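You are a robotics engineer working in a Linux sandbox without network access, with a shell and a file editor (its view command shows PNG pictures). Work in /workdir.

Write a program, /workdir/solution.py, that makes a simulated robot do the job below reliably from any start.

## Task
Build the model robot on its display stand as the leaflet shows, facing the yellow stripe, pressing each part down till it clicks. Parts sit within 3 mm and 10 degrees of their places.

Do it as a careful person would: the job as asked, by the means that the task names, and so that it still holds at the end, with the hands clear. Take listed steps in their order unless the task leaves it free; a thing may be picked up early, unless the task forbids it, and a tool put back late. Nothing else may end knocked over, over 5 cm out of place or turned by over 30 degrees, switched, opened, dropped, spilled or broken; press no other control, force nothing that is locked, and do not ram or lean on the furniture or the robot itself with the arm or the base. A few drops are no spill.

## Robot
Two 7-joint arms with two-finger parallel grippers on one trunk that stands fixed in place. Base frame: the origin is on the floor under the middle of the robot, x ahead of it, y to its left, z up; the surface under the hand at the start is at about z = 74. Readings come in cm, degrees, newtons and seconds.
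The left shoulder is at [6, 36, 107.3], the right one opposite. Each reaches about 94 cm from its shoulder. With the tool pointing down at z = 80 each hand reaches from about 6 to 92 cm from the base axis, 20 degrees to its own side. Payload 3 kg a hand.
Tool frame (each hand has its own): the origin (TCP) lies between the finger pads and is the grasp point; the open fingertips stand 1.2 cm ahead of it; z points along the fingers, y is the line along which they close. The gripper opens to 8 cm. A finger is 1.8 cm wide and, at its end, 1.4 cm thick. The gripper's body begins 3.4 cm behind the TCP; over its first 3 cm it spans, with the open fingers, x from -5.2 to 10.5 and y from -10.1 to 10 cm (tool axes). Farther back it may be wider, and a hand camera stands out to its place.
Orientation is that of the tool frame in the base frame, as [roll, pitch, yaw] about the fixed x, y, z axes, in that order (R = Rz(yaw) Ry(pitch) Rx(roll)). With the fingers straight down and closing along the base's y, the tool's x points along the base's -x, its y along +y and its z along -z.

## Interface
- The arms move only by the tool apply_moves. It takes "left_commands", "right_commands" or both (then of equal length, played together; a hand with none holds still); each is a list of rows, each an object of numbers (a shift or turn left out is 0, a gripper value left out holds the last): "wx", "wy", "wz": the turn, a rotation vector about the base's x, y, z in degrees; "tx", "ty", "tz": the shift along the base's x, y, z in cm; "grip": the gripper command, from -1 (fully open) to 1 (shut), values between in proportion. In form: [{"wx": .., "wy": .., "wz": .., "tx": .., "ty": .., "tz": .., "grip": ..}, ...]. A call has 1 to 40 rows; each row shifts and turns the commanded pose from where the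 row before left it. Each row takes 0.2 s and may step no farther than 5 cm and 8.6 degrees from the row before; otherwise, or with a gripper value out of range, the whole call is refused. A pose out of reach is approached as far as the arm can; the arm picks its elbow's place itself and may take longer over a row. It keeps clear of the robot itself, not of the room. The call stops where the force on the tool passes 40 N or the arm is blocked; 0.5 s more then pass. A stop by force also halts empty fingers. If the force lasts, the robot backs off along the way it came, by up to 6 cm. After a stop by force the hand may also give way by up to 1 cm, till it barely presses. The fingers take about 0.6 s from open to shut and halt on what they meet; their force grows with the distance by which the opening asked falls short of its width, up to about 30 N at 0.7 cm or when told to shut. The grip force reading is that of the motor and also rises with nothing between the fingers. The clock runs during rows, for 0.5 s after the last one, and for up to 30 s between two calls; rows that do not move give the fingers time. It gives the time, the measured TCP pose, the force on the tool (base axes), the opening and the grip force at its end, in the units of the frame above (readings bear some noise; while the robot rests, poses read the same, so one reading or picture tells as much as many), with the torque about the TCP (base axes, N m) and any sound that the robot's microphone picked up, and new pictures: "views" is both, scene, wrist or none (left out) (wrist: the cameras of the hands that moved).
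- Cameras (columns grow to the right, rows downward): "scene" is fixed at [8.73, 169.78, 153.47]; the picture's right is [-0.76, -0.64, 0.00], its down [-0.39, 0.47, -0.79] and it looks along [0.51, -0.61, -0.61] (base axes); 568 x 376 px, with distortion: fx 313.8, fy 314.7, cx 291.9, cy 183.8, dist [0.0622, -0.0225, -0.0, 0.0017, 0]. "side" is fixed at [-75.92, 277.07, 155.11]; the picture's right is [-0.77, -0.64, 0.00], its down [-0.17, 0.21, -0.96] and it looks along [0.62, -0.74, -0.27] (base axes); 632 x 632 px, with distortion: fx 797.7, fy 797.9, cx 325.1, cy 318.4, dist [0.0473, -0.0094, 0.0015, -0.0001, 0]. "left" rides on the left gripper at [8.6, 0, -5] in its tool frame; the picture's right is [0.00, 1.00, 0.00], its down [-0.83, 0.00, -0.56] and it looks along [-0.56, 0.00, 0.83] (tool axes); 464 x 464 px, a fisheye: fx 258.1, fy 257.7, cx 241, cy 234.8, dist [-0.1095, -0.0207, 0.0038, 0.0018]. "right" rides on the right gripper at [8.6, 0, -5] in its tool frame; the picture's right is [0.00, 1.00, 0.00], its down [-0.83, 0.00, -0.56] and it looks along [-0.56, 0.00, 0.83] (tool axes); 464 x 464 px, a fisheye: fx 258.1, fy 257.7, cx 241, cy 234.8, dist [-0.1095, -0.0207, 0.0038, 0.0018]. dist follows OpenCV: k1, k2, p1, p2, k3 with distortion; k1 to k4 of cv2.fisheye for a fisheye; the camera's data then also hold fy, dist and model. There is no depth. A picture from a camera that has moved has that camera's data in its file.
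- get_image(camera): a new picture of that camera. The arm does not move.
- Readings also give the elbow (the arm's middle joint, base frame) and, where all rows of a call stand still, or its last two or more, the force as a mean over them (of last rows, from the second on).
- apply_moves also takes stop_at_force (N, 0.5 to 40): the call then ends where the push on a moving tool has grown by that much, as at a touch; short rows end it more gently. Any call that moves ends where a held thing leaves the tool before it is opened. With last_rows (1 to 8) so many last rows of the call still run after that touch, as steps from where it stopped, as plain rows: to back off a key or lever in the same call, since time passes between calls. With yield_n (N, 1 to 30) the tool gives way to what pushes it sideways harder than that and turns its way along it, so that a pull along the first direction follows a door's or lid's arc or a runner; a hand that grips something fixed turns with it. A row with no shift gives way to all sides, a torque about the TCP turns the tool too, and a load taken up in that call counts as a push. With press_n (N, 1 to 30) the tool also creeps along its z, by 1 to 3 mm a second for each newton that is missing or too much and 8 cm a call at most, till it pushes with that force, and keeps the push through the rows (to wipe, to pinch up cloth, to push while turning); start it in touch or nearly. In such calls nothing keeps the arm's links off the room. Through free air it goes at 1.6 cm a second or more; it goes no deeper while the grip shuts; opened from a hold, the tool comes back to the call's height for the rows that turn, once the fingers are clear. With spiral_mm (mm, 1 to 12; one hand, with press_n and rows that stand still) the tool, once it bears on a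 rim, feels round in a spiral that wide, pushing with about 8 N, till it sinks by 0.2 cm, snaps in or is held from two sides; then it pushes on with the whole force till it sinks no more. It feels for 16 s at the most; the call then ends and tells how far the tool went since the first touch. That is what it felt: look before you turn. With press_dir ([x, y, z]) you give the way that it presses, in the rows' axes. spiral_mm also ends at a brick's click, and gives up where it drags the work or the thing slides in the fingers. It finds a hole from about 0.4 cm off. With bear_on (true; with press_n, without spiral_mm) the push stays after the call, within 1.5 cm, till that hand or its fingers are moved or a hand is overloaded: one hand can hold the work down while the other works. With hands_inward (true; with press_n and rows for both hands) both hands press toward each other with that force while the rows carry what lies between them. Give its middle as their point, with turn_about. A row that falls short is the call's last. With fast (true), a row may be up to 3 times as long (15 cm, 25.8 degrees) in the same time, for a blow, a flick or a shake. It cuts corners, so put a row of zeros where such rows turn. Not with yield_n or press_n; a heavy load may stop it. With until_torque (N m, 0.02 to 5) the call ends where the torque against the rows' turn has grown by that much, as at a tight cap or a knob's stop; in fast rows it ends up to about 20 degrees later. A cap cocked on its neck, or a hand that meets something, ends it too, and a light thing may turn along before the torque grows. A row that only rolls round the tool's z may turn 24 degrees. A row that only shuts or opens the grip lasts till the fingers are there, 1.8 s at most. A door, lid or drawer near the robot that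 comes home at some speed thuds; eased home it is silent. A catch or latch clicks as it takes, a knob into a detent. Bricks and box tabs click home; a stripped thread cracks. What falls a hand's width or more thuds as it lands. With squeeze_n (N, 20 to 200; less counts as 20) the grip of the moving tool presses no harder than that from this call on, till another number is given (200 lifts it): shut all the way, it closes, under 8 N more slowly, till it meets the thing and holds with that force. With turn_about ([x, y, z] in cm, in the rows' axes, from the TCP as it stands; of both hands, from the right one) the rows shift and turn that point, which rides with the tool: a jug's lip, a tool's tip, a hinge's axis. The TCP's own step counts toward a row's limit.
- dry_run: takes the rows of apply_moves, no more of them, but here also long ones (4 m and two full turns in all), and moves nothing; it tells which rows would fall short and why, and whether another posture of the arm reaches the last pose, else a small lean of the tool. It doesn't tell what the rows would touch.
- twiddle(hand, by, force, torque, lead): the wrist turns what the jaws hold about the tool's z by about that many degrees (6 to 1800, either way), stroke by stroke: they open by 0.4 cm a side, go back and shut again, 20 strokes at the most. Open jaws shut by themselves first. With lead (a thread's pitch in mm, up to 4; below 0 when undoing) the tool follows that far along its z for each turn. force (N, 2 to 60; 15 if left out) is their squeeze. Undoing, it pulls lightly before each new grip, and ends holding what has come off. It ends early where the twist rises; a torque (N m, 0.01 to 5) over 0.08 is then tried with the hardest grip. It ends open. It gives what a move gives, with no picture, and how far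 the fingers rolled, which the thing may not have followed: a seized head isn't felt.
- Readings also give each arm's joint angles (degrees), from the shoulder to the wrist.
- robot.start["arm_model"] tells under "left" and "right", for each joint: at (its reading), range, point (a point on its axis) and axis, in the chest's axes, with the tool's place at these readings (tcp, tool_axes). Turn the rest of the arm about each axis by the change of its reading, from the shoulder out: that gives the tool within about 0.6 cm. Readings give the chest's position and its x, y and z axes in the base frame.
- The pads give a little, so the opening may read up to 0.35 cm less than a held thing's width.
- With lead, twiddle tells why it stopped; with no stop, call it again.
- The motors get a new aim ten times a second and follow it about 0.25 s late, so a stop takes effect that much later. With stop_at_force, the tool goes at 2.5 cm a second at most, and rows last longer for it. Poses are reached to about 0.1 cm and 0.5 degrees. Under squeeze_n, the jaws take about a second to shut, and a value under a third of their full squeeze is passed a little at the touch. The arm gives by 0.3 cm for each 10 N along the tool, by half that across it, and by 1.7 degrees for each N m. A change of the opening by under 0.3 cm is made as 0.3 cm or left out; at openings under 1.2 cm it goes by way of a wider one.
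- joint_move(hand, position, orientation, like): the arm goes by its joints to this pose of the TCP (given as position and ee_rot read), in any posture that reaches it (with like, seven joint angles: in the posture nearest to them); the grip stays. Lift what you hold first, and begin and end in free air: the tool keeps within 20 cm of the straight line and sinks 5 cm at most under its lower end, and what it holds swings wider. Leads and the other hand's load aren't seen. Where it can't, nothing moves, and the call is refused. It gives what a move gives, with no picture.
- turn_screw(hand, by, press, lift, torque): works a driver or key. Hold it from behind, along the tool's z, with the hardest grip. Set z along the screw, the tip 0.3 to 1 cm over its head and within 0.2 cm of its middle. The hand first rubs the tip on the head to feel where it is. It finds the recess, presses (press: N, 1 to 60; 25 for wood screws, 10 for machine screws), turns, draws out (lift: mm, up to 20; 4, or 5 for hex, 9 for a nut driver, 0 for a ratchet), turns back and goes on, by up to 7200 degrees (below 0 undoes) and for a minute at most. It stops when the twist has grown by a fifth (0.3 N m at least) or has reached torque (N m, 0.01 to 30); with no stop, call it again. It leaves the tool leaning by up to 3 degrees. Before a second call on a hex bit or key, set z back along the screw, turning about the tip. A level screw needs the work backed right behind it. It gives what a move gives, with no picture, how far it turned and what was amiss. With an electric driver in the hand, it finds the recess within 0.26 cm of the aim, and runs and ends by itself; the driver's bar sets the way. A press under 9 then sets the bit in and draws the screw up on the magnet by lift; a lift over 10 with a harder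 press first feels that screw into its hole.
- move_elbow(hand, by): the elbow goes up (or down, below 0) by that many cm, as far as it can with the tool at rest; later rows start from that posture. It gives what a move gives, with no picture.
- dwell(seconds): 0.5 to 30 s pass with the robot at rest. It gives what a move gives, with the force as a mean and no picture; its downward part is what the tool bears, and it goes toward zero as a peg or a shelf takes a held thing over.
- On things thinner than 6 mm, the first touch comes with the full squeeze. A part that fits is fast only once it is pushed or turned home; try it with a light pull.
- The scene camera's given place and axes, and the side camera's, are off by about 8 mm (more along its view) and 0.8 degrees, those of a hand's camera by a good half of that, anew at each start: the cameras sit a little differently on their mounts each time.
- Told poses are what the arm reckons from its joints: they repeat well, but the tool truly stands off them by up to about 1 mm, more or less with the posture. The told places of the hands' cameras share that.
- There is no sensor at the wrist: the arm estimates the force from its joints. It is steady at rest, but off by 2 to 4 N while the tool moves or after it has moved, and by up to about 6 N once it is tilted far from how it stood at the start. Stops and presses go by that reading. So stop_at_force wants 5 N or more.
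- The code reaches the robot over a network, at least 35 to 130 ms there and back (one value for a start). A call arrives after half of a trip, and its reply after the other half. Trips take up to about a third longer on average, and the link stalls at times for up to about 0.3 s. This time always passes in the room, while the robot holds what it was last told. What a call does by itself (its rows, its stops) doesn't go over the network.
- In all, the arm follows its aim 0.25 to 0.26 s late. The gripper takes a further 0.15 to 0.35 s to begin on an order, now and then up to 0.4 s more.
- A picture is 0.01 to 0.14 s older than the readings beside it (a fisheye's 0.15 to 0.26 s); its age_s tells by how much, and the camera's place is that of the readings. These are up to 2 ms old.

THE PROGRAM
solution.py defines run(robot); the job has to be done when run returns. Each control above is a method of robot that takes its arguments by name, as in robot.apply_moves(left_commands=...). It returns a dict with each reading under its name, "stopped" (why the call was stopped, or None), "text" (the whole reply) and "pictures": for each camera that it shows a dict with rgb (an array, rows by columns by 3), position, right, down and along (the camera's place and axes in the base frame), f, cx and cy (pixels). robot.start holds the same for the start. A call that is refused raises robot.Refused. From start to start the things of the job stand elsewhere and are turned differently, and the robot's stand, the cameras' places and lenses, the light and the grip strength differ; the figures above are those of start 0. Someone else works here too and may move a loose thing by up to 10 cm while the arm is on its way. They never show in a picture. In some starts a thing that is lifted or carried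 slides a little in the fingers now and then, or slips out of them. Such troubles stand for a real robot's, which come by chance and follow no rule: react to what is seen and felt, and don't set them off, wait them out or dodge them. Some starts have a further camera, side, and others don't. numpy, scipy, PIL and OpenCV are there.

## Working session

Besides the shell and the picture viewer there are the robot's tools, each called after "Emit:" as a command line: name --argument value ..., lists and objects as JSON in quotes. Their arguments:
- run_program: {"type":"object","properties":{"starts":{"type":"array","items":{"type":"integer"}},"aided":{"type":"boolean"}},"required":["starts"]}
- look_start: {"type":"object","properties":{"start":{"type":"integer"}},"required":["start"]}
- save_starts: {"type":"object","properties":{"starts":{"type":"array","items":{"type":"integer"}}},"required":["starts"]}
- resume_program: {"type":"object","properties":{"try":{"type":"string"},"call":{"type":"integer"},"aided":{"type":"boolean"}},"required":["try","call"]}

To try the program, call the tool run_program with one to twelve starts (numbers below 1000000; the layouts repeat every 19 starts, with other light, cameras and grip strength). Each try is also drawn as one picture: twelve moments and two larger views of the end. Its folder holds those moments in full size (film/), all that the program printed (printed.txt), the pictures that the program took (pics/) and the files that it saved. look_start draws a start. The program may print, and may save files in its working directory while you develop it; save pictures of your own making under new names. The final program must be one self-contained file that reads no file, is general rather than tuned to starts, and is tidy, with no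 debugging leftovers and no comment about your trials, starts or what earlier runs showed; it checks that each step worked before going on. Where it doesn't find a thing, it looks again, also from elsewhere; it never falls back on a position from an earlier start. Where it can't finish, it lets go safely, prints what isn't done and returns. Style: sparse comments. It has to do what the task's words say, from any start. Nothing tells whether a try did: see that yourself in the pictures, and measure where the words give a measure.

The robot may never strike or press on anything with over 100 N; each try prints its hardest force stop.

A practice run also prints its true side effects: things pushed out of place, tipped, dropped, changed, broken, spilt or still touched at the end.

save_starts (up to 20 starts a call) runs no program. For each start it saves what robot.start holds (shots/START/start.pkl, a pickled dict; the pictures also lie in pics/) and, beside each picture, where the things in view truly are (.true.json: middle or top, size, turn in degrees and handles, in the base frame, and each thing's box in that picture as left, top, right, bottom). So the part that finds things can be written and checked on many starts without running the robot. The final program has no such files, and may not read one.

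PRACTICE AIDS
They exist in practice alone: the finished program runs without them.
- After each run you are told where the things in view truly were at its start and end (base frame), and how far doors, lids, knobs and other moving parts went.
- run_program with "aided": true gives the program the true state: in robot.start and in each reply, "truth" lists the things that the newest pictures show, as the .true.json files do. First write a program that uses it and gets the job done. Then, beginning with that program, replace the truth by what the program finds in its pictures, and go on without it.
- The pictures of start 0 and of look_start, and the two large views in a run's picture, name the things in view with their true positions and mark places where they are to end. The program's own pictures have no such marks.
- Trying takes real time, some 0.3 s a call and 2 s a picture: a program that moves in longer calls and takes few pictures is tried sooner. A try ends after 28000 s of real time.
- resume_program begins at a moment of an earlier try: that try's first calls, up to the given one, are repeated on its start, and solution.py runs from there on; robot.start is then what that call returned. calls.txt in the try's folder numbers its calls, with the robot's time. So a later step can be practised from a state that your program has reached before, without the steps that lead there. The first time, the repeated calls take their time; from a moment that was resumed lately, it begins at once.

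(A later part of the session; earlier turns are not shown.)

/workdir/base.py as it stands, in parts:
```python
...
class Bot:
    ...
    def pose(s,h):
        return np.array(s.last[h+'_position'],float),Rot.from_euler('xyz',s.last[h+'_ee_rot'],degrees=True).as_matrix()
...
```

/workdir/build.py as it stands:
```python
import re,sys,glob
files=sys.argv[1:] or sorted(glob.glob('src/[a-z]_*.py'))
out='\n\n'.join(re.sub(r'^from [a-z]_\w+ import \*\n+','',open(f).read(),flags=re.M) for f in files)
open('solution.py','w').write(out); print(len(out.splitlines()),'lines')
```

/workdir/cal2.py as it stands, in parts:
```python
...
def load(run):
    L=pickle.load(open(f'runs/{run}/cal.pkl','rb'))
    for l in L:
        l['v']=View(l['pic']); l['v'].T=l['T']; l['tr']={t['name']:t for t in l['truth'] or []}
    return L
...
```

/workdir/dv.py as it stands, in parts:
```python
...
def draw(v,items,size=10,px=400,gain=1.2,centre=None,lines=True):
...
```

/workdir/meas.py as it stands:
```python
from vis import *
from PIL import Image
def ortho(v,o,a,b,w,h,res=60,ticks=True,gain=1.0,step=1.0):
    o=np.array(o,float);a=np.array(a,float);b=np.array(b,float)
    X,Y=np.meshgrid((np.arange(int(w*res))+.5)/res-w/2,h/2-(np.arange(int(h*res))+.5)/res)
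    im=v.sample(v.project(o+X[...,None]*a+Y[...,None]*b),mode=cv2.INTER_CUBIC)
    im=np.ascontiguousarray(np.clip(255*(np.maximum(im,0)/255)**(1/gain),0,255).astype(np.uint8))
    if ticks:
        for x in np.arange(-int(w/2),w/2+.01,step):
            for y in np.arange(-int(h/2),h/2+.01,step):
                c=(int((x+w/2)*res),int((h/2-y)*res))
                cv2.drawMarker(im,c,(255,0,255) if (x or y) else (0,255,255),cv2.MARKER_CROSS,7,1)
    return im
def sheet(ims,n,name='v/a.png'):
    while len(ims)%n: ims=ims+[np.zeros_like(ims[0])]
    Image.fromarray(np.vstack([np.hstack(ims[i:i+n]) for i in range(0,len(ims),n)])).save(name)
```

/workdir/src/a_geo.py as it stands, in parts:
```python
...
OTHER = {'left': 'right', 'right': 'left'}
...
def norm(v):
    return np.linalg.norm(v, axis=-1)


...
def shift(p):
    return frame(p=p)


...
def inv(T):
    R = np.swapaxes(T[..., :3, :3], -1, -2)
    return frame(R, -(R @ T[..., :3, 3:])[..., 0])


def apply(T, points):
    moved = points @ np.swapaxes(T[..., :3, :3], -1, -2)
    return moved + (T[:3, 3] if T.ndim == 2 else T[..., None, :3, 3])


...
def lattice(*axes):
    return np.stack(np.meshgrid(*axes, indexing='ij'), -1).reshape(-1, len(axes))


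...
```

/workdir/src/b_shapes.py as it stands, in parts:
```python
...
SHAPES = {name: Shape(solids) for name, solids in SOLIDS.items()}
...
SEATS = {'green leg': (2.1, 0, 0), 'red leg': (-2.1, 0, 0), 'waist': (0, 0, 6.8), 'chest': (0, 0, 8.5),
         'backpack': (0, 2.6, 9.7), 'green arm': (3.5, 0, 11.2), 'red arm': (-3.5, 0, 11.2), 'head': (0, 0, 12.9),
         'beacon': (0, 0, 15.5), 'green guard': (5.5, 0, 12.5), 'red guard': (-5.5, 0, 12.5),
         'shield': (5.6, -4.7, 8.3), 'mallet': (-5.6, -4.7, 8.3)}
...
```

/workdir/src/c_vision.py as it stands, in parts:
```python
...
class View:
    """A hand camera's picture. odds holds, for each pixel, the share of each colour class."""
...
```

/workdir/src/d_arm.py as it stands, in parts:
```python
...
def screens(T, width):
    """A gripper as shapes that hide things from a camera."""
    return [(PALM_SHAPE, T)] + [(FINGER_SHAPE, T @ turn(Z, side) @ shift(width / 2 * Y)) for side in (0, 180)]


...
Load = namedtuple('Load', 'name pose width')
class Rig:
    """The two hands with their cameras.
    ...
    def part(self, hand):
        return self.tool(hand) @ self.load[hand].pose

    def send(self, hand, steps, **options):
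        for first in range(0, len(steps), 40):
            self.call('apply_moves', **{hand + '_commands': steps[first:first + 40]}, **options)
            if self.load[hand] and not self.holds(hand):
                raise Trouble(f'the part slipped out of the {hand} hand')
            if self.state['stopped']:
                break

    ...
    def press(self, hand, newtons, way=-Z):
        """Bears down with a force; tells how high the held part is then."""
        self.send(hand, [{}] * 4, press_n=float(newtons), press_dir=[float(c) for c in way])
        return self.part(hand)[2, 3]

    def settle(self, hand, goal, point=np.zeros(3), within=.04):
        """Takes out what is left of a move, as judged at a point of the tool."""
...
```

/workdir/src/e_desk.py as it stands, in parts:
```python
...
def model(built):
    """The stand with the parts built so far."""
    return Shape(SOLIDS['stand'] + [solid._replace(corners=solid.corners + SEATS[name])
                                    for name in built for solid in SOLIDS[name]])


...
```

```bash
cd /workdir; cut -c1-190 runs/012_start19/trace.txt | head -120
```

```text
[32]   search [1, 2, 3, 4, 5, 6, 7, 8, 9, 10, 11, 12, 13, 14] 13 missing [] best 1.23 off {'head': 0.6} 19s
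[32] GREEN LEG t 78 cpu 33
[37]   search [15, 16] green leg missing [] best 0.87 off {'green leg': 0.1} 1s
[44]   seized right close z [ 1.25 -3.    0.68] [-1.  0. -0.] w 1.36 1.14 like [0.83]
[46]    inspect right [18] socket [ 0.02  0.07 -0.  ] rot [-0.4 -1.1  0.5] [0.8]
[46]   plan right pass 7.1 tilt 60 0s
[46]   hand_over
[48]    inspect right [19] socket [ 0.02  0.04 -0.  ] rot [0.1 1.  0.3] [0.95]
[52]    inspect right [20, 21] socket [-0.01  0.02  0.02] rot [-0.1 -0.2 -0.1] [0.97]
[55]   seized left close y [-0.    0.1   6.75] [ 0.  0. -1.] w 1.94 1.94 like [0.97]
[59]    inspect left [22, 23] socket [ 0.  0. -0.] rot [ 0.   0.3 -0. ] [0.95]
[60]   plan left seat 0.9 tilt 1 0s
[62]    inspect left [24] socket [ 0.03 -0.03  0.  ] rot [0.4 0.3 0.8] [0.78]
[62]    stand [-0.02 -0.    0.15] [0.94] pin [ 0.01  0.03 -0.01]
[65]    inspect left [25] socket [-0.    0.03 -0.01] rot [-0.4  0.1  0.3] [0.81]
[65]    stand [ 0.01  0.   -0.1 ] [0.97] pin [-0.02  0.05 -0.04]
[68]    inspect left [26] socket [-0.02  0.01  0.01] rot [-0.  -0.3  0.1] [0.81]
[68]    stand [0.   0.   0.07] [0.98] pin [-0.02  0.06 -0.04]
[76]    press 6 at [0.01 0.04 0.37] F0 [1.0, 3.1, 0.6] F [0.47, 2.58, 2.05] w 1.94
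[77]    press 14 at [0.04 0.07 0.08] F0 [0.6, 2.8, 2.0] F [-2.41, 4.55, 9.5] w 1.94
[78]     heard: snap
[78]    press 22 at [ 0.07  0.07 -0.05] F0 [-3.7, 5.1, 13.3] F [-7.57, 5.93, 20.03] w 1.94
[80] RED LEG t 189 cpu 40
[85]   search [27, 28] red leg missing [] best 0.89 off {'red leg': 0.1} 1s
[91]   seized left close y [ 0.6  -0.62  0.68] [-1.  -0.  -0.3] w 4.76 4.79 like [0.92]
[93]    inspect left [30] socket [-0.04  0.05  0.03] rot [ 0.2 -0.6  0. ] [0.82]
[93]   plan left pass 5.8 tilt 30 0s
[93]   hand_over
[95]    inspect left [31] socket [ 0.02 -0.01 -0.05] rot [0.2 0.8 0.2] [0.87]
[99]    inspect left [32, 33] socket [-0.03 -0.03  0.03] rot [-0.6 -0.4 -0.7] [0.99]
[102]   seized right close y [-0.13 -0.17  4.36] [ 0.3  0.  -1. ] w 3.25 3.27 like [0.99]
[106]    inspect right [34, 35] socket [0.01 0.06 0.02] rot [-0.6  0.2  0.5] [0.86]
[107]   plan right seat 0.7 tilt 15 0s
[110]    inspect right [36] socket [-0.01  0.04 -0.01] rot [-0.2 -0.  -0. ] [0.85]
[110]    stand [ 0.01 -0.    0.08] [0.91] pin [-0.03  0.02 -0.03]
[113]    inspect right [37] socket [-0.03  0.01 -0.  ] rot [ 0.1 -0.1  0.2] [0.89]
[113]    stand [-0.01  0.   -0.07] [0.95] pin [-0.01 -0.01 -0.03]
[116]    inspect right [38] socket [-0.   -0.01 -0.  ] rot [-0.1  0.1 -0.1] [0.84]
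[116]    stand [ 0.01 -0.   -0.08] [0.93] pin [-0.04  0.02 -0.04]
[124]    press 6 at [-0.04  0.04  0.29] F0 [0.2, 0.9, 0.0] F [-0.14, 0.84, 0.55] w 3.27
[125]    press 14 at [-0.04  0.05  0.16] F0 [-0.3, 1.3, 0.6] F [-4.04, -1.59, 11.16] w 3.27
[126]    press 22 at [-0.05  0.06  0.15] F0 [-5.1, -2.5, 14.1] F [-7.56, -4.23, 20.46] w 3.27
[127]     heard: snap
[127]    press 30 at [-0.05  0.03  0.04] F0 [-7.7, -4.5, 21.7] F [-10.9, -6.67, 28.22] w 3.27
[129] WAIST t 282 cpu 46
[135]   search [39, 40] waist missing [] best 0.94 off {'waist': 0.0} 1s
[144]   seized left close x [0. 0. 2.] [-0. -0. -1.] w 6.34 6.35 like [1.03]
[146]    inspect left [42] socket [ 0.01  0.03 -0.02] rot [-0.2  1.6  0. ] [1.08]
[146]   plan left seat 0.4 tilt 1 0s
[148]    inspect left [43] socket [-0.02 -0.   -0.02] rot [-0.3 -0.4 -0.1] [0.91]
[148]    stand [-0.01  0.05 -0.01] [0.96] pin [-0.03  0.02 -0.03]
[151]    inspect left [44] socket [0.01 0.04 0.01] rot [0.2 0.1 0.2] [0.89]
[151]    stand [-0.   -0.    0.06] [0.95] pin [-0.04  0.01 -0.02]
[154]    inspect left [45] socket [ 0.02 -0.    0.01] rot [0.1 0.3 0. ] [0.89]
[154]    stand [ 0.   -0.01 -0.02] [0.94] pin [-0.02 -0.01 -0.01]
[160]    press 6 at [0.02 0.01 0.67] F0 [-1.7, 1.4, 1.0] F [-1.63, 2.11, 3.04] w 6.35
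[165]    press 6 at [-0.01 -0.09  0.31] F0 [-1.2, 1.1, 0.9] F [-0.14, 1.4, 0.58] w 6.35
[166]    press 14 at [ 0.03 -0.01  0.14] F0 [0.5, 1.9, 1.0] F [-1.13, 1.96, 9.89] w 6.35
[167]     heard: snap
[167]    press 22 at [-0.   -0.04  0.01] F0 [-1.4, 1.6, 12.9] F [-4.12, 4.08, 19.45] w 6.35
[169] CHEST t 353 cpu 51
[174]   search [46, 47] chest missing [] best 1.0 off {'chest': 0.1} 1s
[180]   seized left close y [ 0.12 -0.2   3.33] [-0.3 -0.  -1. ] w 3.55 3.5 like [0.94]
[182]    inspect left [49] socket [-0.03  0.03  0.01] rot [-0.3 -0.1 -0. ] [0.83]
[182]   plan left seat 0.7 tilt 15 0s
[184]    inspect left [50] socket [ 0.01 -0.04  0.02] rot [ 0.2  0.1 -0.2] [1.07]
[184]    stand [ 0.01  0.   -0.16] [0.9] pin [-0.01 -0.03 -0.01]
[187]    inspect left [51] socket [-0.   -0.01  0.  ] rot [-0. -0. -0.] [1.02]
[187]    stand [-0.    0.    0.15] [0.92] pin [-0.   -0.   -0.02]
[190]    inspect left [52] socket [0.01 0.01 0.01] rot [-0.   0.3  0. ] [1.03]
[190]    stand [ 0.01 -0.   -0.17] [0.91] pin [-0.01 -0.   -0.04]
[196]    press 6 at [-0.05 -0.03  0.68] F0 [-0.9, 2.2, 2.1] F [-0.42, 1.2, 2.0] w 3.5
[201]    press 6 at [-0.13  0.01  0.72] F0 [-0.9, 2.0, 1.5] F [-0.58, 2.72, 2.62] w 3.5
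[207]    press 6 at [0.1  0.03 0.62] F0 [0.5, 1.7, 0.9] F [-0.52, 1.9, 2.65] w 3.5
[214]    press 6 at [ 0.01 -0.14  0.74] F0 [-0.6, 1.5, 1.1] F [-0.83, 1.08, 2.39] w 3.5
[221]    press 6 at [0.04 0.15 0.65] F0 [-0.5, 2.2, 0.5] F [-1.32, 2.24, 3.01] w 3.5
[225]    press 6 at [-0.16 -0.12  0.72] F0 [1.3, -0.1, 2.2] F [-0.03, -0.42, 2.51] w 3.5
[232]    press 6 at [-0.15  0.15  0.71] F0 [-1.6, 0.3, 2.4] F [-1.36, 0.6, 2.31] w 3.5
[239]    press 6 at [ 0.17 -0.11  0.7 ] F0 [0.2, 1.1, 1.5] F [-0.24, 0.89, 2.52] w 3.5
[243]    press 6 at [0.16 0.16 0.68] F0 [-0.3, 1.5, 1.1] F [0.17, 1.53, 2.37] w 3.5
[250]    press 6 at [-0.31  0.01  0.71] F0 [0.3, 0.9, 0.9] F [0.06, 0.45, 2.86] w 3.5
[257]    press 6 at [0.28 0.01 0.72] F0 [-1.1, 0.8, 1.2] F [-1.07, 0.87, 3.14] w 3.5
[262]    press 6 at [-0.33 -0.11  0.72] F0 [-0.1, 0.3, 1.0] F [-0.65, 0.71, 2.82] w 3.5
[268]    press 6 at [-0.28  0.14  0.71] F0 [-0.1, 0.8, 1.5] F [0.4, 0.64, 3.27] w 3.5
[272]    press 6 at [ 0.3  -0.13  0.71] F0 [0.8, 3.3, 1.7] F [-0.59, 3.02, 2.82] w 3.5
[279]    press 6 at [0.26 0.18 0.73] F0 [0.1, 1.6, 1.2] F [-0.18, 1.94, 3.02] w 3.5
[286]    press 6 at [-0.01 -0.38  0.7 ] F0 [-0.9, 0.8, 2.6] F [-0.89, 0.62, 2.64] w 3.5
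[293]    press 6 at [0.   0.25 0.72] F0 [0.1, 0.7, 1.5] F [-0.58, 1.08, 2.48] w 3.5
[300]    press 6 at [-0.14 -0.3   0.7 ] F0 [-1.7, 0.4, 1.0] F [-0.84, 1.05, 2.45] w 3.5
[305]    press 6 at [-0.14  0.32  0.71] F0 [-0.1, 0.8, 1.5] F [0.03, 0.05, 3.18] w 3.5
[310]    press 6 at [ 0.15 -0.3   0.72] F0 [0.0, 0.5, 1.5] F [-0.2, 1.16, 3.13] w 3.5
[317]    press 6 at [0.17 0.26 0.69] F0 [0.0, 0.9, 1.8] F [0.58, 1.22, 3.48] w 3.5
[324]    press 6 at [-0.37 -0.29  0.74] F0 [0.5, 1.4, 2.6] F [0.46, 1.46, 3.08] w 3.5
[328]    press 6 at [-0.3   0.34  0.71] F0 [1.0, 1.5, 2.0] F [0.73, 1.78, 2.18] w 3.5
[333]    press 6 at [ 0.32 -0.29  0.73] F0 [0.8, 2.2, 1.1] F [0.24, 2.1, 2.47] w 3.5
[338]    press 6 at [0.33 0.31 0.71] F0 [0.8, 1.4, 1.0] F [0.54, 1.58, 2.93] w 3.5
[339]  TROUBLE the chest does not find its peg [0.91]
[339] Traceback (most recent call last):
  File "solution.py", line 1846, in run
    try: _run(robot)
         ~~~~^^^^^^^
  File "solution.py", line 1775, in run
    builder.add(name)
    ~~~~~~~~~~~^^^^^^
  File "solution.py", line 1790, in g
    r=f(*a,**k)
  File "solution.py", line 1761, in add
    {'seat': self.seat, 'pass': self.hand_over, 'lay': self.lay}[plan.step](hand, plan)
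    ~~~~~~~~~~~~~~~~~~~~~~~~~~~~~~~~~~~~~~~~~~~~~~~~~~~~~~~~~~~~~~~~~~~~~~~^^^^^^^^^^^^
  File "solution.py", line 1739, in seat
    raise Trouble(f'the {name} does not find its peg')
<run_path>.Trouble: the chest does not find its peg
```

```bash
cd /workdir; cat >> dv.py <<'EOF'
def looks(run): return pickle.load(open(glob.glob(f'runs/{run}*')[0]+'/log.pkl','rb'))['looks']
def lview(l):
    h=l['hand']; back=inv(l['pose'])@l['tools'][h]
    v=View({**l['pic'],'rgb':cv2.imdecode(l['png'],1)},screens(back,l['widths'][h])+screens(inv(l['pose'])@l['tools'][OTHER[h]],l['widths'][OTHER[h]])); v.pose=l['pose']; return v
def scene(l):
    items=[]
    if l.get('held'): items.append((SHAPES[l['held'][0]],l['held'][1]))
    else: items+=[(SHAPES[L[0]],l['tools'][h]@L[1]) for h,L in l['load'].items() if L]
    if l['stand'] is not None:
        items.append((model(l['built']),l['stand'])); items+=[(SHAPES[n],T) for n,T in l['parts'].items()]
    return items
EOF
cat > sv.py <<'EOF'
# sv.py RUN size px n n n  : overlay pictures (size 0 = whole picture)
from dv import *
L=looks(sys.argv[1]); size=float(sys.argv[2]); px=int(sys.argv[3]); ims=[]
for a in sys.argv[4:]:
    n=int(a.rstrip('r').split(':')[0]); l=L[n]; v=lview(l); items=scene(l)
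    if size==0: ims.append(cv2.resize(v.rgb.astype(np.uint8),(px,px),interpolation=cv2.INTER_CUBIC)); continue
    c=None
    if ':' in a:
        k=a.rstrip('r').split(':')[1].replace('_',' ')
        c=l['tools'][l['hand']][:3,3] if k=='tcp' else apply(l['stand'],np.array([0,0,float(k[1:])])) if k[0]=='z' else apply(l['parts'][k],SHAPES[k].middle)
    c=apply(items[0][1],items[0][0].middle) if c is None else c
    items=[(s,T) for s,T in items if norm(apply(T,s.middle)-c)<size+s.radius]
    ims.append(draw(v,items,size,px,centre=c,lines=not a.endswith('r')))
sheet(ims,max(1,min(len(ims),1400//px)))
EOF
python3 sv.py 012 12 450 50:z9 50:z9r 52:z9 52:z9r 39:waist 39:waistr
```

```text
(no output)
```

View /workdir/v/a.png

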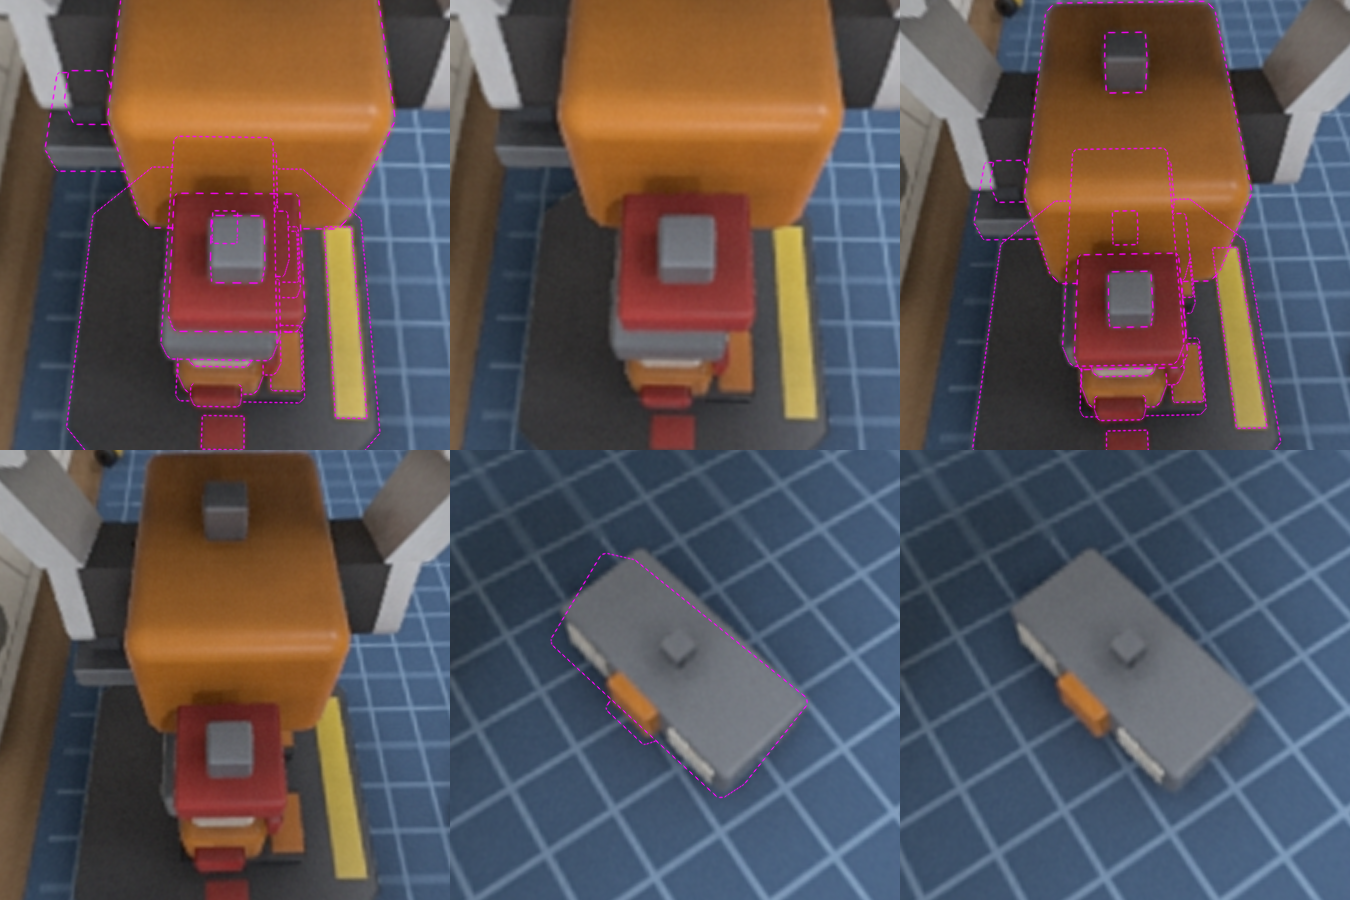

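```bash
cd /workdir; ls -la --time-style=full-iso runs/012_start19 | head -12; grep -n get_image runs/012_start19/calls.txt | tail -4; python3 sv.py 012 5 340 15:green_legr 16:green_legr 27:red_legr 28:red_legr 20:tcpr 21:tcpr 32:tcpr 33:tcpr
```

```text
total 17944
drwxr-xr-x  4 agent agent     4096 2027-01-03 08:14:14.773586536 +0000 .
drwxr-xr-x 20 agent agent     4096 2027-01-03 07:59:06.537553340 +0000 ..
-rw-r--r--  1 agent agent     8666 1970-01-01 00:00:00.000000000 +0000 calls.txt
drwxr-xr-x  2 agent agent     4096 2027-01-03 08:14:14.657586531 +0000 film
-rw-r--r--  1 agent agent  1327673 1970-01-01 00:00:00.000000000 +0000 film.png
-rw-r--r--  1 agent agent 16907922 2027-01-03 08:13:39.017585229 +0000 log.pkl
drwxr-xr-x  2 agent agent     4096 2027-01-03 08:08:41.979141069 +0000 pics
-rw-r--r--  1 agent agent      128 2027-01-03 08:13:39.009585228 +0000 printed.txt
-rw-r--r--  1 agent agent    93840 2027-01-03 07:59:06.542055928 +0000 solution.py
-rw-r--r--  1 agent agent     7728 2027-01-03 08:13:39.009585228 +0000 trace.txt
221:221 380.1 s get_image
224:224 387.4 s get_image
227:227 391.4 s get_image
230:230 395.1 s get_image
```

View /workdir/v/a.png

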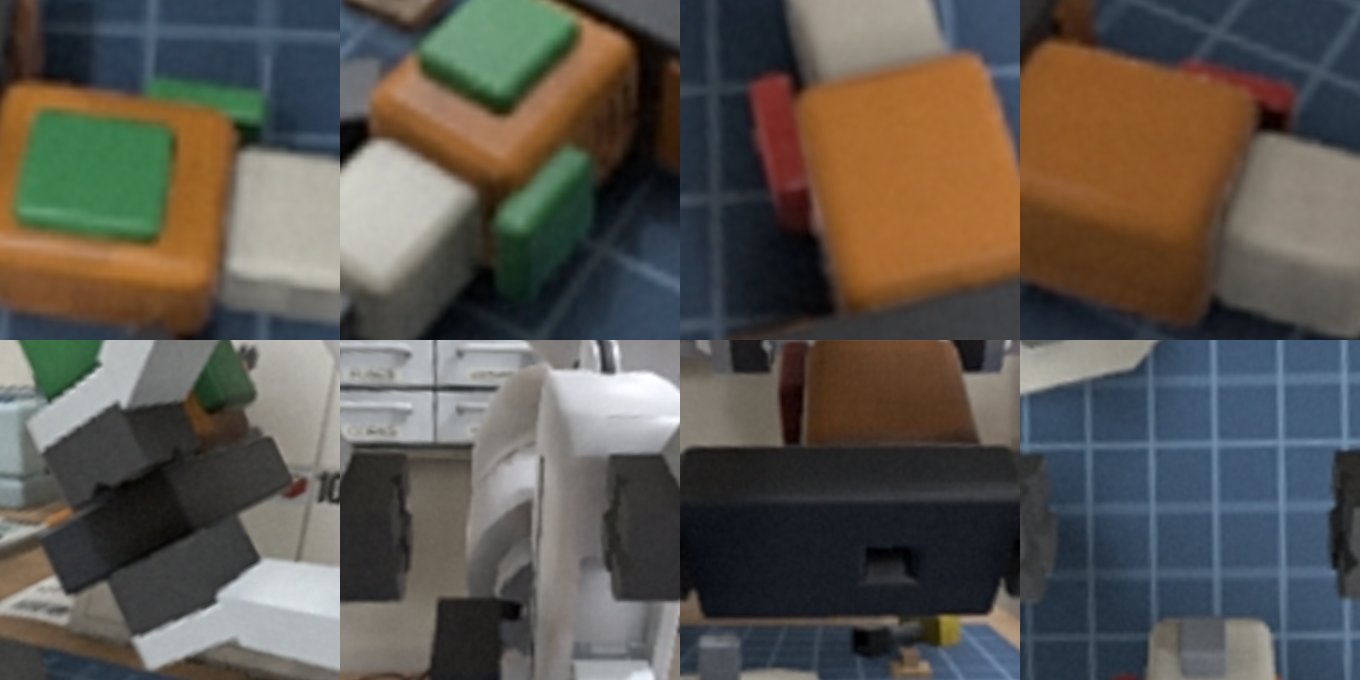

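```bash
cd /workdir; export OMP_NUM_THREADS=1 OPENBLAS_NUM_THREADS=1; python3 - <<'EOF'
from dv import *
l=looks('012')[52]
seat=l['stand']@shift(SEATS['chest']); held=l['held'][1]
open('x_tail.py','w').write(f'''
np.set_printoptions(precision=2,suppress=True,linewidth=200)
def run(robot):
    h='left'; rig=Rig.__new__(Rig); rig.robot=robot; rig.state=robot.start; rig.heard=''
    rig.offset={{h:np.array({(l['tools']['left']@inv(l['told']['left'])).tolist()})}}
    seat=np.array({seat.tolist()}); pose=np.array({(inv(l['tools']['left'])@held).tolist()})
    rig.load={{h:Load('chest',pose,3.5)}}
'''+'''
    def rel(): return (inv(seat)@rig.part(h))[:3,3]
    def goal(p): return seat@shift(p)@inv(pose)
    rig.settle(h,goal([0,0,1.]),pose[:3,3])
    def step(p): return dict(zip(('tx','ty','tz'),map(float,seat[:3,:3]@p)))
    def probe(p,n=6):
        t0=rig.state['t']; r=rel()
        rig.send(h,[step([0,0,.98-r[2]])]+[{}]*(r[2]<.5)*2+[step([p[0]-r[0],p[1]-r[1],0]),{}]); a=rel()
        rig.press(h,n); r=rel(); print('aim',np.array(p),'before',a,'touch',r,rig.state[h+'_mean force'],round(rig.state['t']-t0,1),rig.heard); return r
    G=lattice(*[np.arange(-30,31)*.01]*2); P=np.exp(-(G**2).sum(1)/2/.08**2).reshape(61,61)
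    for k in range(30):
        p=G[ndimage.gaussian_filter(P,3.5).argmax()]; r=probe(p)
        if r[2]<.5: break
        P*=1-.95*(np.abs(G-r[:2]).max(1)<.045).reshape(61,61)
    else: return
    c=r[:2]; print('IN; map')
    for d in ([0,0],[.05,0],[.1,0],[-.05,0],[-.1,0],[0,.05],[0,.1],[0,-.05],[0,-.1]): probe(c+d)
    print('strokes')
    for d in ([.2,0],[0,.2],[-.2,0]):
        r=probe(c+d)
        if r[2]>.5:
            t0=rig.state['t']; rig.send(h,[step([-d[0]/5,-d[1]/5,0])]*8+[{}],press_n=4,press_dir=[0,0,-1]); print(' slid to',rel(),rig.state[h+'_force'],round(rig.state['t']-t0,1))
    print('spirals')
    for d in ([.15,.1],[-.2,.1],[0,-.25]):
        r=probe(c+d)
        if r[2]>.5:
            t0=rig.state['t']; rig.send(h,[{}]*3,press_n=8,press_dir=[0,0,-1],spiral_mm=4); print(' spiral to',rel(),rig.state[h+'_force'],round(rig.state['t']-t0,1),rig.state['stopped'],rig.heard)
            if rig.heard: break
''')
EOF
python3 build.py src/[a-f]_*.py x_tail.py; sed -n 228,234p runs/012_start19/calls.txt
```

```text
1467 lines
228 393.2 s apply_moves
229 395.0 s apply_moves
230 395.1 s get_image
231 396.9 s apply_moves
232 398.3 s apply_moves
233 399.4 s apply_moves
234 400.6 s apply_moves
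```

Emit:
resume_program --try "012_start19" --call 232 --aided true

```text
start 19: the program crashed; ended at 402 s after 3 calls; force stops 0; side effects: rb chest is still touched; picture: runs/013_start19/film.png
truly, at the start (base frame, cm): red trimmed leg middle [65.3, 12.2, 76.4], turned 19.0 degrees; green trimmed leg middle [62.1, -36.5, 76.3], turned -95.0 degrees; robot waist middle [63.6, 20.7, 76.0], turned -170.0 degrees; robot chest middle [66.9, 31.1, 77.3], turned 91.0 degrees; robot backpack middle [71.8, 40.7, 75.8], turned -78.0 degrees; red trimmed arm middle [51.7, 1.8, 76.7], turned 107.0 degrees; red shoulder guard middle [50.6, 34.2, 75.4], turned -64.0 degrees; green trimmed arm middle [74.8, -33.4, 75.9], turned -7.0 degrees; green shoulder guard middle [71.9, -14.4, 75.6], turned -109.0 degrees; robot head middle [50.4, -24.4, 76.1], turned -23.0 degrees; yellow beacon middle [74.9, -25.0, 75.5], turned -22.0 degrees; robot shield middle [64.0, -30.0, 75.9], turned 102.0 degrees; robot mallet middle [57.4, -37.7, 75.6], turned 41.0 degrees; blue craft board middle [63.5, 0.0, 76.2], turned -90.0 degrees; display stand middle [67.0, 0.0, 75.8], turned -90.0 degrees; calculator clear button middle [79.1, 19.1, 75.6], slid to -0.0 (shut 0.0, open 0.2)
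truly, at the end (base frame, cm): red trimmed leg middle [66.5, 2.3, 80.0], turned -90.0 degrees; green trimmed leg middle [66.5, -2.3, 80.0], turned -89.0 degrees; robot waist middle [67.0, 0.0, 84.2], turned -90.0 degrees; robot chest middle [67.8, 0.0, 88.3], turned -91.0 degrees; robot backpack middle [71.8, 40.7, 75.8], turned -78.0 degrees; red trimmed arm middle [51.7, 1.8, 76.7], turned 107.0 degrees; red shoulder guard middle [50.6, 34.2, 75.3], turned -64.0 degrees; green trimmed arm middle [74.8, -33.4, 75.9], turned -7.0 degrees; green shoulder guard middle [71.9, -14.4, 75.6], turned -109.0 degrees; robot head middle [50.4, -24.4, 76.1], turned -23.0 degrees; yellow beacon middle [74.9, -25.0, 75.6], turned -22.0 degrees; robot shield middle [64.0, -30.0, 75.9], turned 102.0 degrees; robot mallet middle [57.3, -37.7, 75.6], turned 41.0 degrees; display stand middle [67.1, 0.0, 75.8], turned -90.0 degrees; blue craft board middle [63.5, 0.0, 76.2], turned -90.0 degrees; calculator plus button middle [79.1, 11.0, 75.6], slid to -0.0 (shut 0.0, open 0.2)
truly, parts that move: calculator clear button slides from 0 (shut) to 2 (open) mm: -0 at the start, -0 to -0 on the way, -0 at the end; spares drawer slides from 0 (shut) to 95 (open) mm: 0 at the start, 0 to 0 on the way, 0 at the end; washers drawer slides from 0 (shut) to 95 (open) mm: 0 at the start, 0 to 0 on the way, 0 at the end; cells drawer slides from 0 (shut) to 95 (open) mm: -0 at the start, -0 to -0 on the way, -0 at the end; calculator plus button slides from 0 (shut) to 2 (open) mm: -0 at the start, -0 to -0 on the way, -0 at the end; calculator zero button slides from 0 (shut) to 2 (open) mm: -0 at the start, -0 to -0 on the way, -0 at the end; calculator equals button slides from 0 (shut) to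 2 (open) mm: -0 at the start, -0 to -0 on the way, -0 at the end; wind-up radio crank turns from 0 (shut) to 360 (open) degrees: -0 at the start, -0 to -0 on the way, -0 at the end
Traceback (most recent call last):
  File "solution.py", line 1451, in run
    p=G[ndimage.gaussian_filter(P,3.5).argmax()]; r=probe(p)
                                                    ~~~~~^^^
  File "solution.py", line 1447, in probe
    rig.send(h,[step([0,0,.98-r[2]])]+[{}]*(r[2]<.5)*2+[step([p[0]-r[0],p[1]-r[1],0]),{}]); a=rel()
                                      ~~~~^^~~~~~~~~
TypeError: can't multiply sequence by non-int of type 'numpy.bool'
```

```bash
cd /workdir; sed -i 's/\[{}\]\*(r\[2\]<.5)\*2/[{}]*int(r[2]<.5)*2/' x_tail.py; python3 build.py src/[a-f]_*.py x_tail.py
```

```text
1467 lines
```

Emit:
resume_program --try "012_start19" --call 232 --aided true

```text
start 19: the program ran to its end; ended at 468 s after 43 calls; force stops 0; side effects: rb chest is still touched; picture: runs/014_start19/film.png
truly, at the start (base frame, cm): red trimmed leg middle [65.3, 12.2, 76.4], turned 19.0 degrees; green trimmed leg middle [62.1, -36.5, 76.3], turned -95.0 degrees; robot waist middle [63.6, 20.7, 76.0], turned -170.0 degrees; robot chest middle [66.9, 31.1, 77.3], turned 91.0 degrees; robot backpack middle [71.8, 40.7, 75.8], turned -78.0 degrees; red trimmed arm middle [51.7, 1.8, 76.7], turned 107.0 degrees; red shoulder guard middle [50.6, 34.2, 75.4], turned -64.0 degrees; green trimmed arm middle [74.8, -33.4, 75.9], turned -7.0 degrees; green shoulder guard middle [71.9, -14.4, 75.6], turned -109.0 degrees; robot head middle [50.4, -24.4, 76.1], turned -23.0 degrees; yellow beacon middle [74.9, -25.0, 75.5], turned -22.0 degrees; robot shield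 middle [64.0, -30.0, 75.9], turned 102.0 degrees; robot mallet middle [57.4, -37.7, 75.6], turned 41.0 degrees; blue craft board middle [63.5, 0.0, 76.2], turned -90.0 degrees; display stand middle [67.0, 0.0, 75.8], turned -90.0 degrees; calculator clear button middle [79.1, 19.1, 75.6], slid to -0.0 (shut 0.0, open 0.2)
truly, at the end (base frame, cm): red trimmed leg middle [66.5, 2.3, 80.0], turned -90.0 degrees; green trimmed leg middle [66.5, -2.3, 80.0], turned -89.0 degrees; robot waist middle [67.0, 0.0, 84.2], turned -90.0 degrees; robot chest middle [67.8, -0.1, 87.4], turned -91.0 degrees; robot backpack middle [71.8, 40.7, 75.8], turned -78.0 degrees; red trimmed arm middle [51.7, 1.8, 76.7], turned 107.0 degrees; red shoulder guard middle [50.6, 34.2, 75.3], turned -64.0 degrees; green trimmed arm middle [74.8, -33.4, 75.9], turned -7.0 degrees; green shoulder guard middle [71.9, -14.4, 75.6], turned -109.0 degrees; robot head middle [50.4, -24.4, 76.1], turned -22.0 degrees; yellow beacon middle [74.9, -25.0, 75.6], turned -22.0 degrees; robot shield middle [64.0, -30.0, 75.9], turned 102.0 degrees; robot mallet middle [57.3, -37.7, 75.6], turned 41.0 degrees; display stand middle [67.1, 0.0, 75.8], turned -90.0 degrees; blue craft board middle [63.5, 0.0, 76.2], turned -90.0 degrees; calculator plus button middle [79.1, 11.0, 75.6], slid to -0.0 (shut 0.0, open 0.2)
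truly, parts that move: calculator clear button slides from 0 (shut) to 2 (open) mm: -0 at the start, -0 to -0 on the way, -0 at the end; calculator plus button slides from 0 (shut) to 2 (open) mm: -0 at the start, -0 to -0 on the way, -0 at the end
aim [0. 0.] before [-0.08 -0.02  0.97] touch [-0.06 -0.08  0.67] [-0.67, 1.24, 2.64] 2.6 
aim [0.01 0.01] before [ 0.01 -0.01  0.91] touch [-0.    0.04  0.27] [-1.29, 1.51, 0.71] 2.5 
IN; map
aim [-0.    0.04] before [0.01 0.   0.94] touch [0.01 0.04 0.47] [-0.01, 1.55, 1.71] 3.0 
aim [0.05 0.04] before [0.01 0.03 0.95] touch [0.01 0.05 0.55] [0.96, 1.93, 1.83] 3.0 
aim [0.1  0.04] before [ 0.13 -0.02  0.96] touch [0.09 0.02 0.65] [0.0, 2.53, 2.05] 2.5 
aim [-0.05  0.04] before [-0.01  0.01  0.81] touch [-0.02  0.05  0.28] [-0.73, 1.22, 1.25] 2.6 
aim [-0.1   0.04] before [-0.11  0.    0.97] touch [-0.13  0.02  0.69] [-0.55, 0.73, 2.56] 3.0 
aim [-0.    0.09] before [0.01 0.05 0.88] touch [0.02 0.08 0.49] [-1.46, 1.41, 1.61] 2.6 
aim [-0.    0.14] before [0.02 0.07 0.96] touch [0.03 0.09 0.57] [-0.72, 1.67, 2.94] 2.9 
aim [-0.   -0.01] before [0.05 0.   0.98] touch [0.02 0.01 0.6 ] [1.25, 1.91, 1.51] 2.6 
aim [-0.   -0.06] before [-0.04 -0.09  0.95] touch [-0.02 -0.02  0.61] [1.1, 0.28, 2.32] 2.6 
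strokes
aim [0.2  0.04] before [ 0.16 -0.01  0.83] touch [ 0.14 -0.04  0.68] [0.59, 2.02, 4.27] 2.5 
 slid to [-0.05 -0.03  0.63] [0.2, -0.5, 4.2] 2.4
aim [-0.    0.24] before [-0.07  0.23  0.92] touch [-0.09  0.22  0.71] [-0.79, 0.76, 3.1] 2.7 
 slid to [-0.04 -0.03  0.63] [1.5, 1.6, 4.0] 2.3
aim [-0.2   0.04] before [-0.23 -0.02  0.95] touch [-0.22  0.01  0.69] [-0.5, 1.25, 3.85] 2.6 
 slid to [ 0.08 -0.01  0.5 ] [-0.1, 3.0, 0.6] 2.4
spirals
aim [0.15 0.14] before [0.11 0.14 1.04] touch [0.16 0.13 0.65] [-1.0, 1.65, 2.83] 3.0 
 spiral to [0.1  0.01 0.15] [-0.3, 1.5, 3.3] 4.0 stopped in row 3 (left hand): it sank and bears again, or is held from two sides; the commanded pose is now the measured one 
aim [-0.2   0.14] before [-0.19  0.17  0.92] touch [-0.17  0.2   0.68] [-0.33, 0.65, 3.29] 3.0 
 spiral to [0.02 0.07 0.13] [-0.2, 0.4, 4.5] 3.6 stopped in row 3 (left hand): it sank and bears again, or is held from two sides; the commanded pose is now the measured one 
aim [-0.   -0.21] before [-0.02 -0.15  0.95] touch [-0.01 -0.19  0.69] [-0.29, 1.23, 3.44] 3.0 
 spiral to [0.09 0.03 0.13] [-0.3, 2.2, 4.9] 4.7 stopped in row 3 (left hand): it sank and bears again, or is held from two sides; the commanded pose is now the measured one
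```

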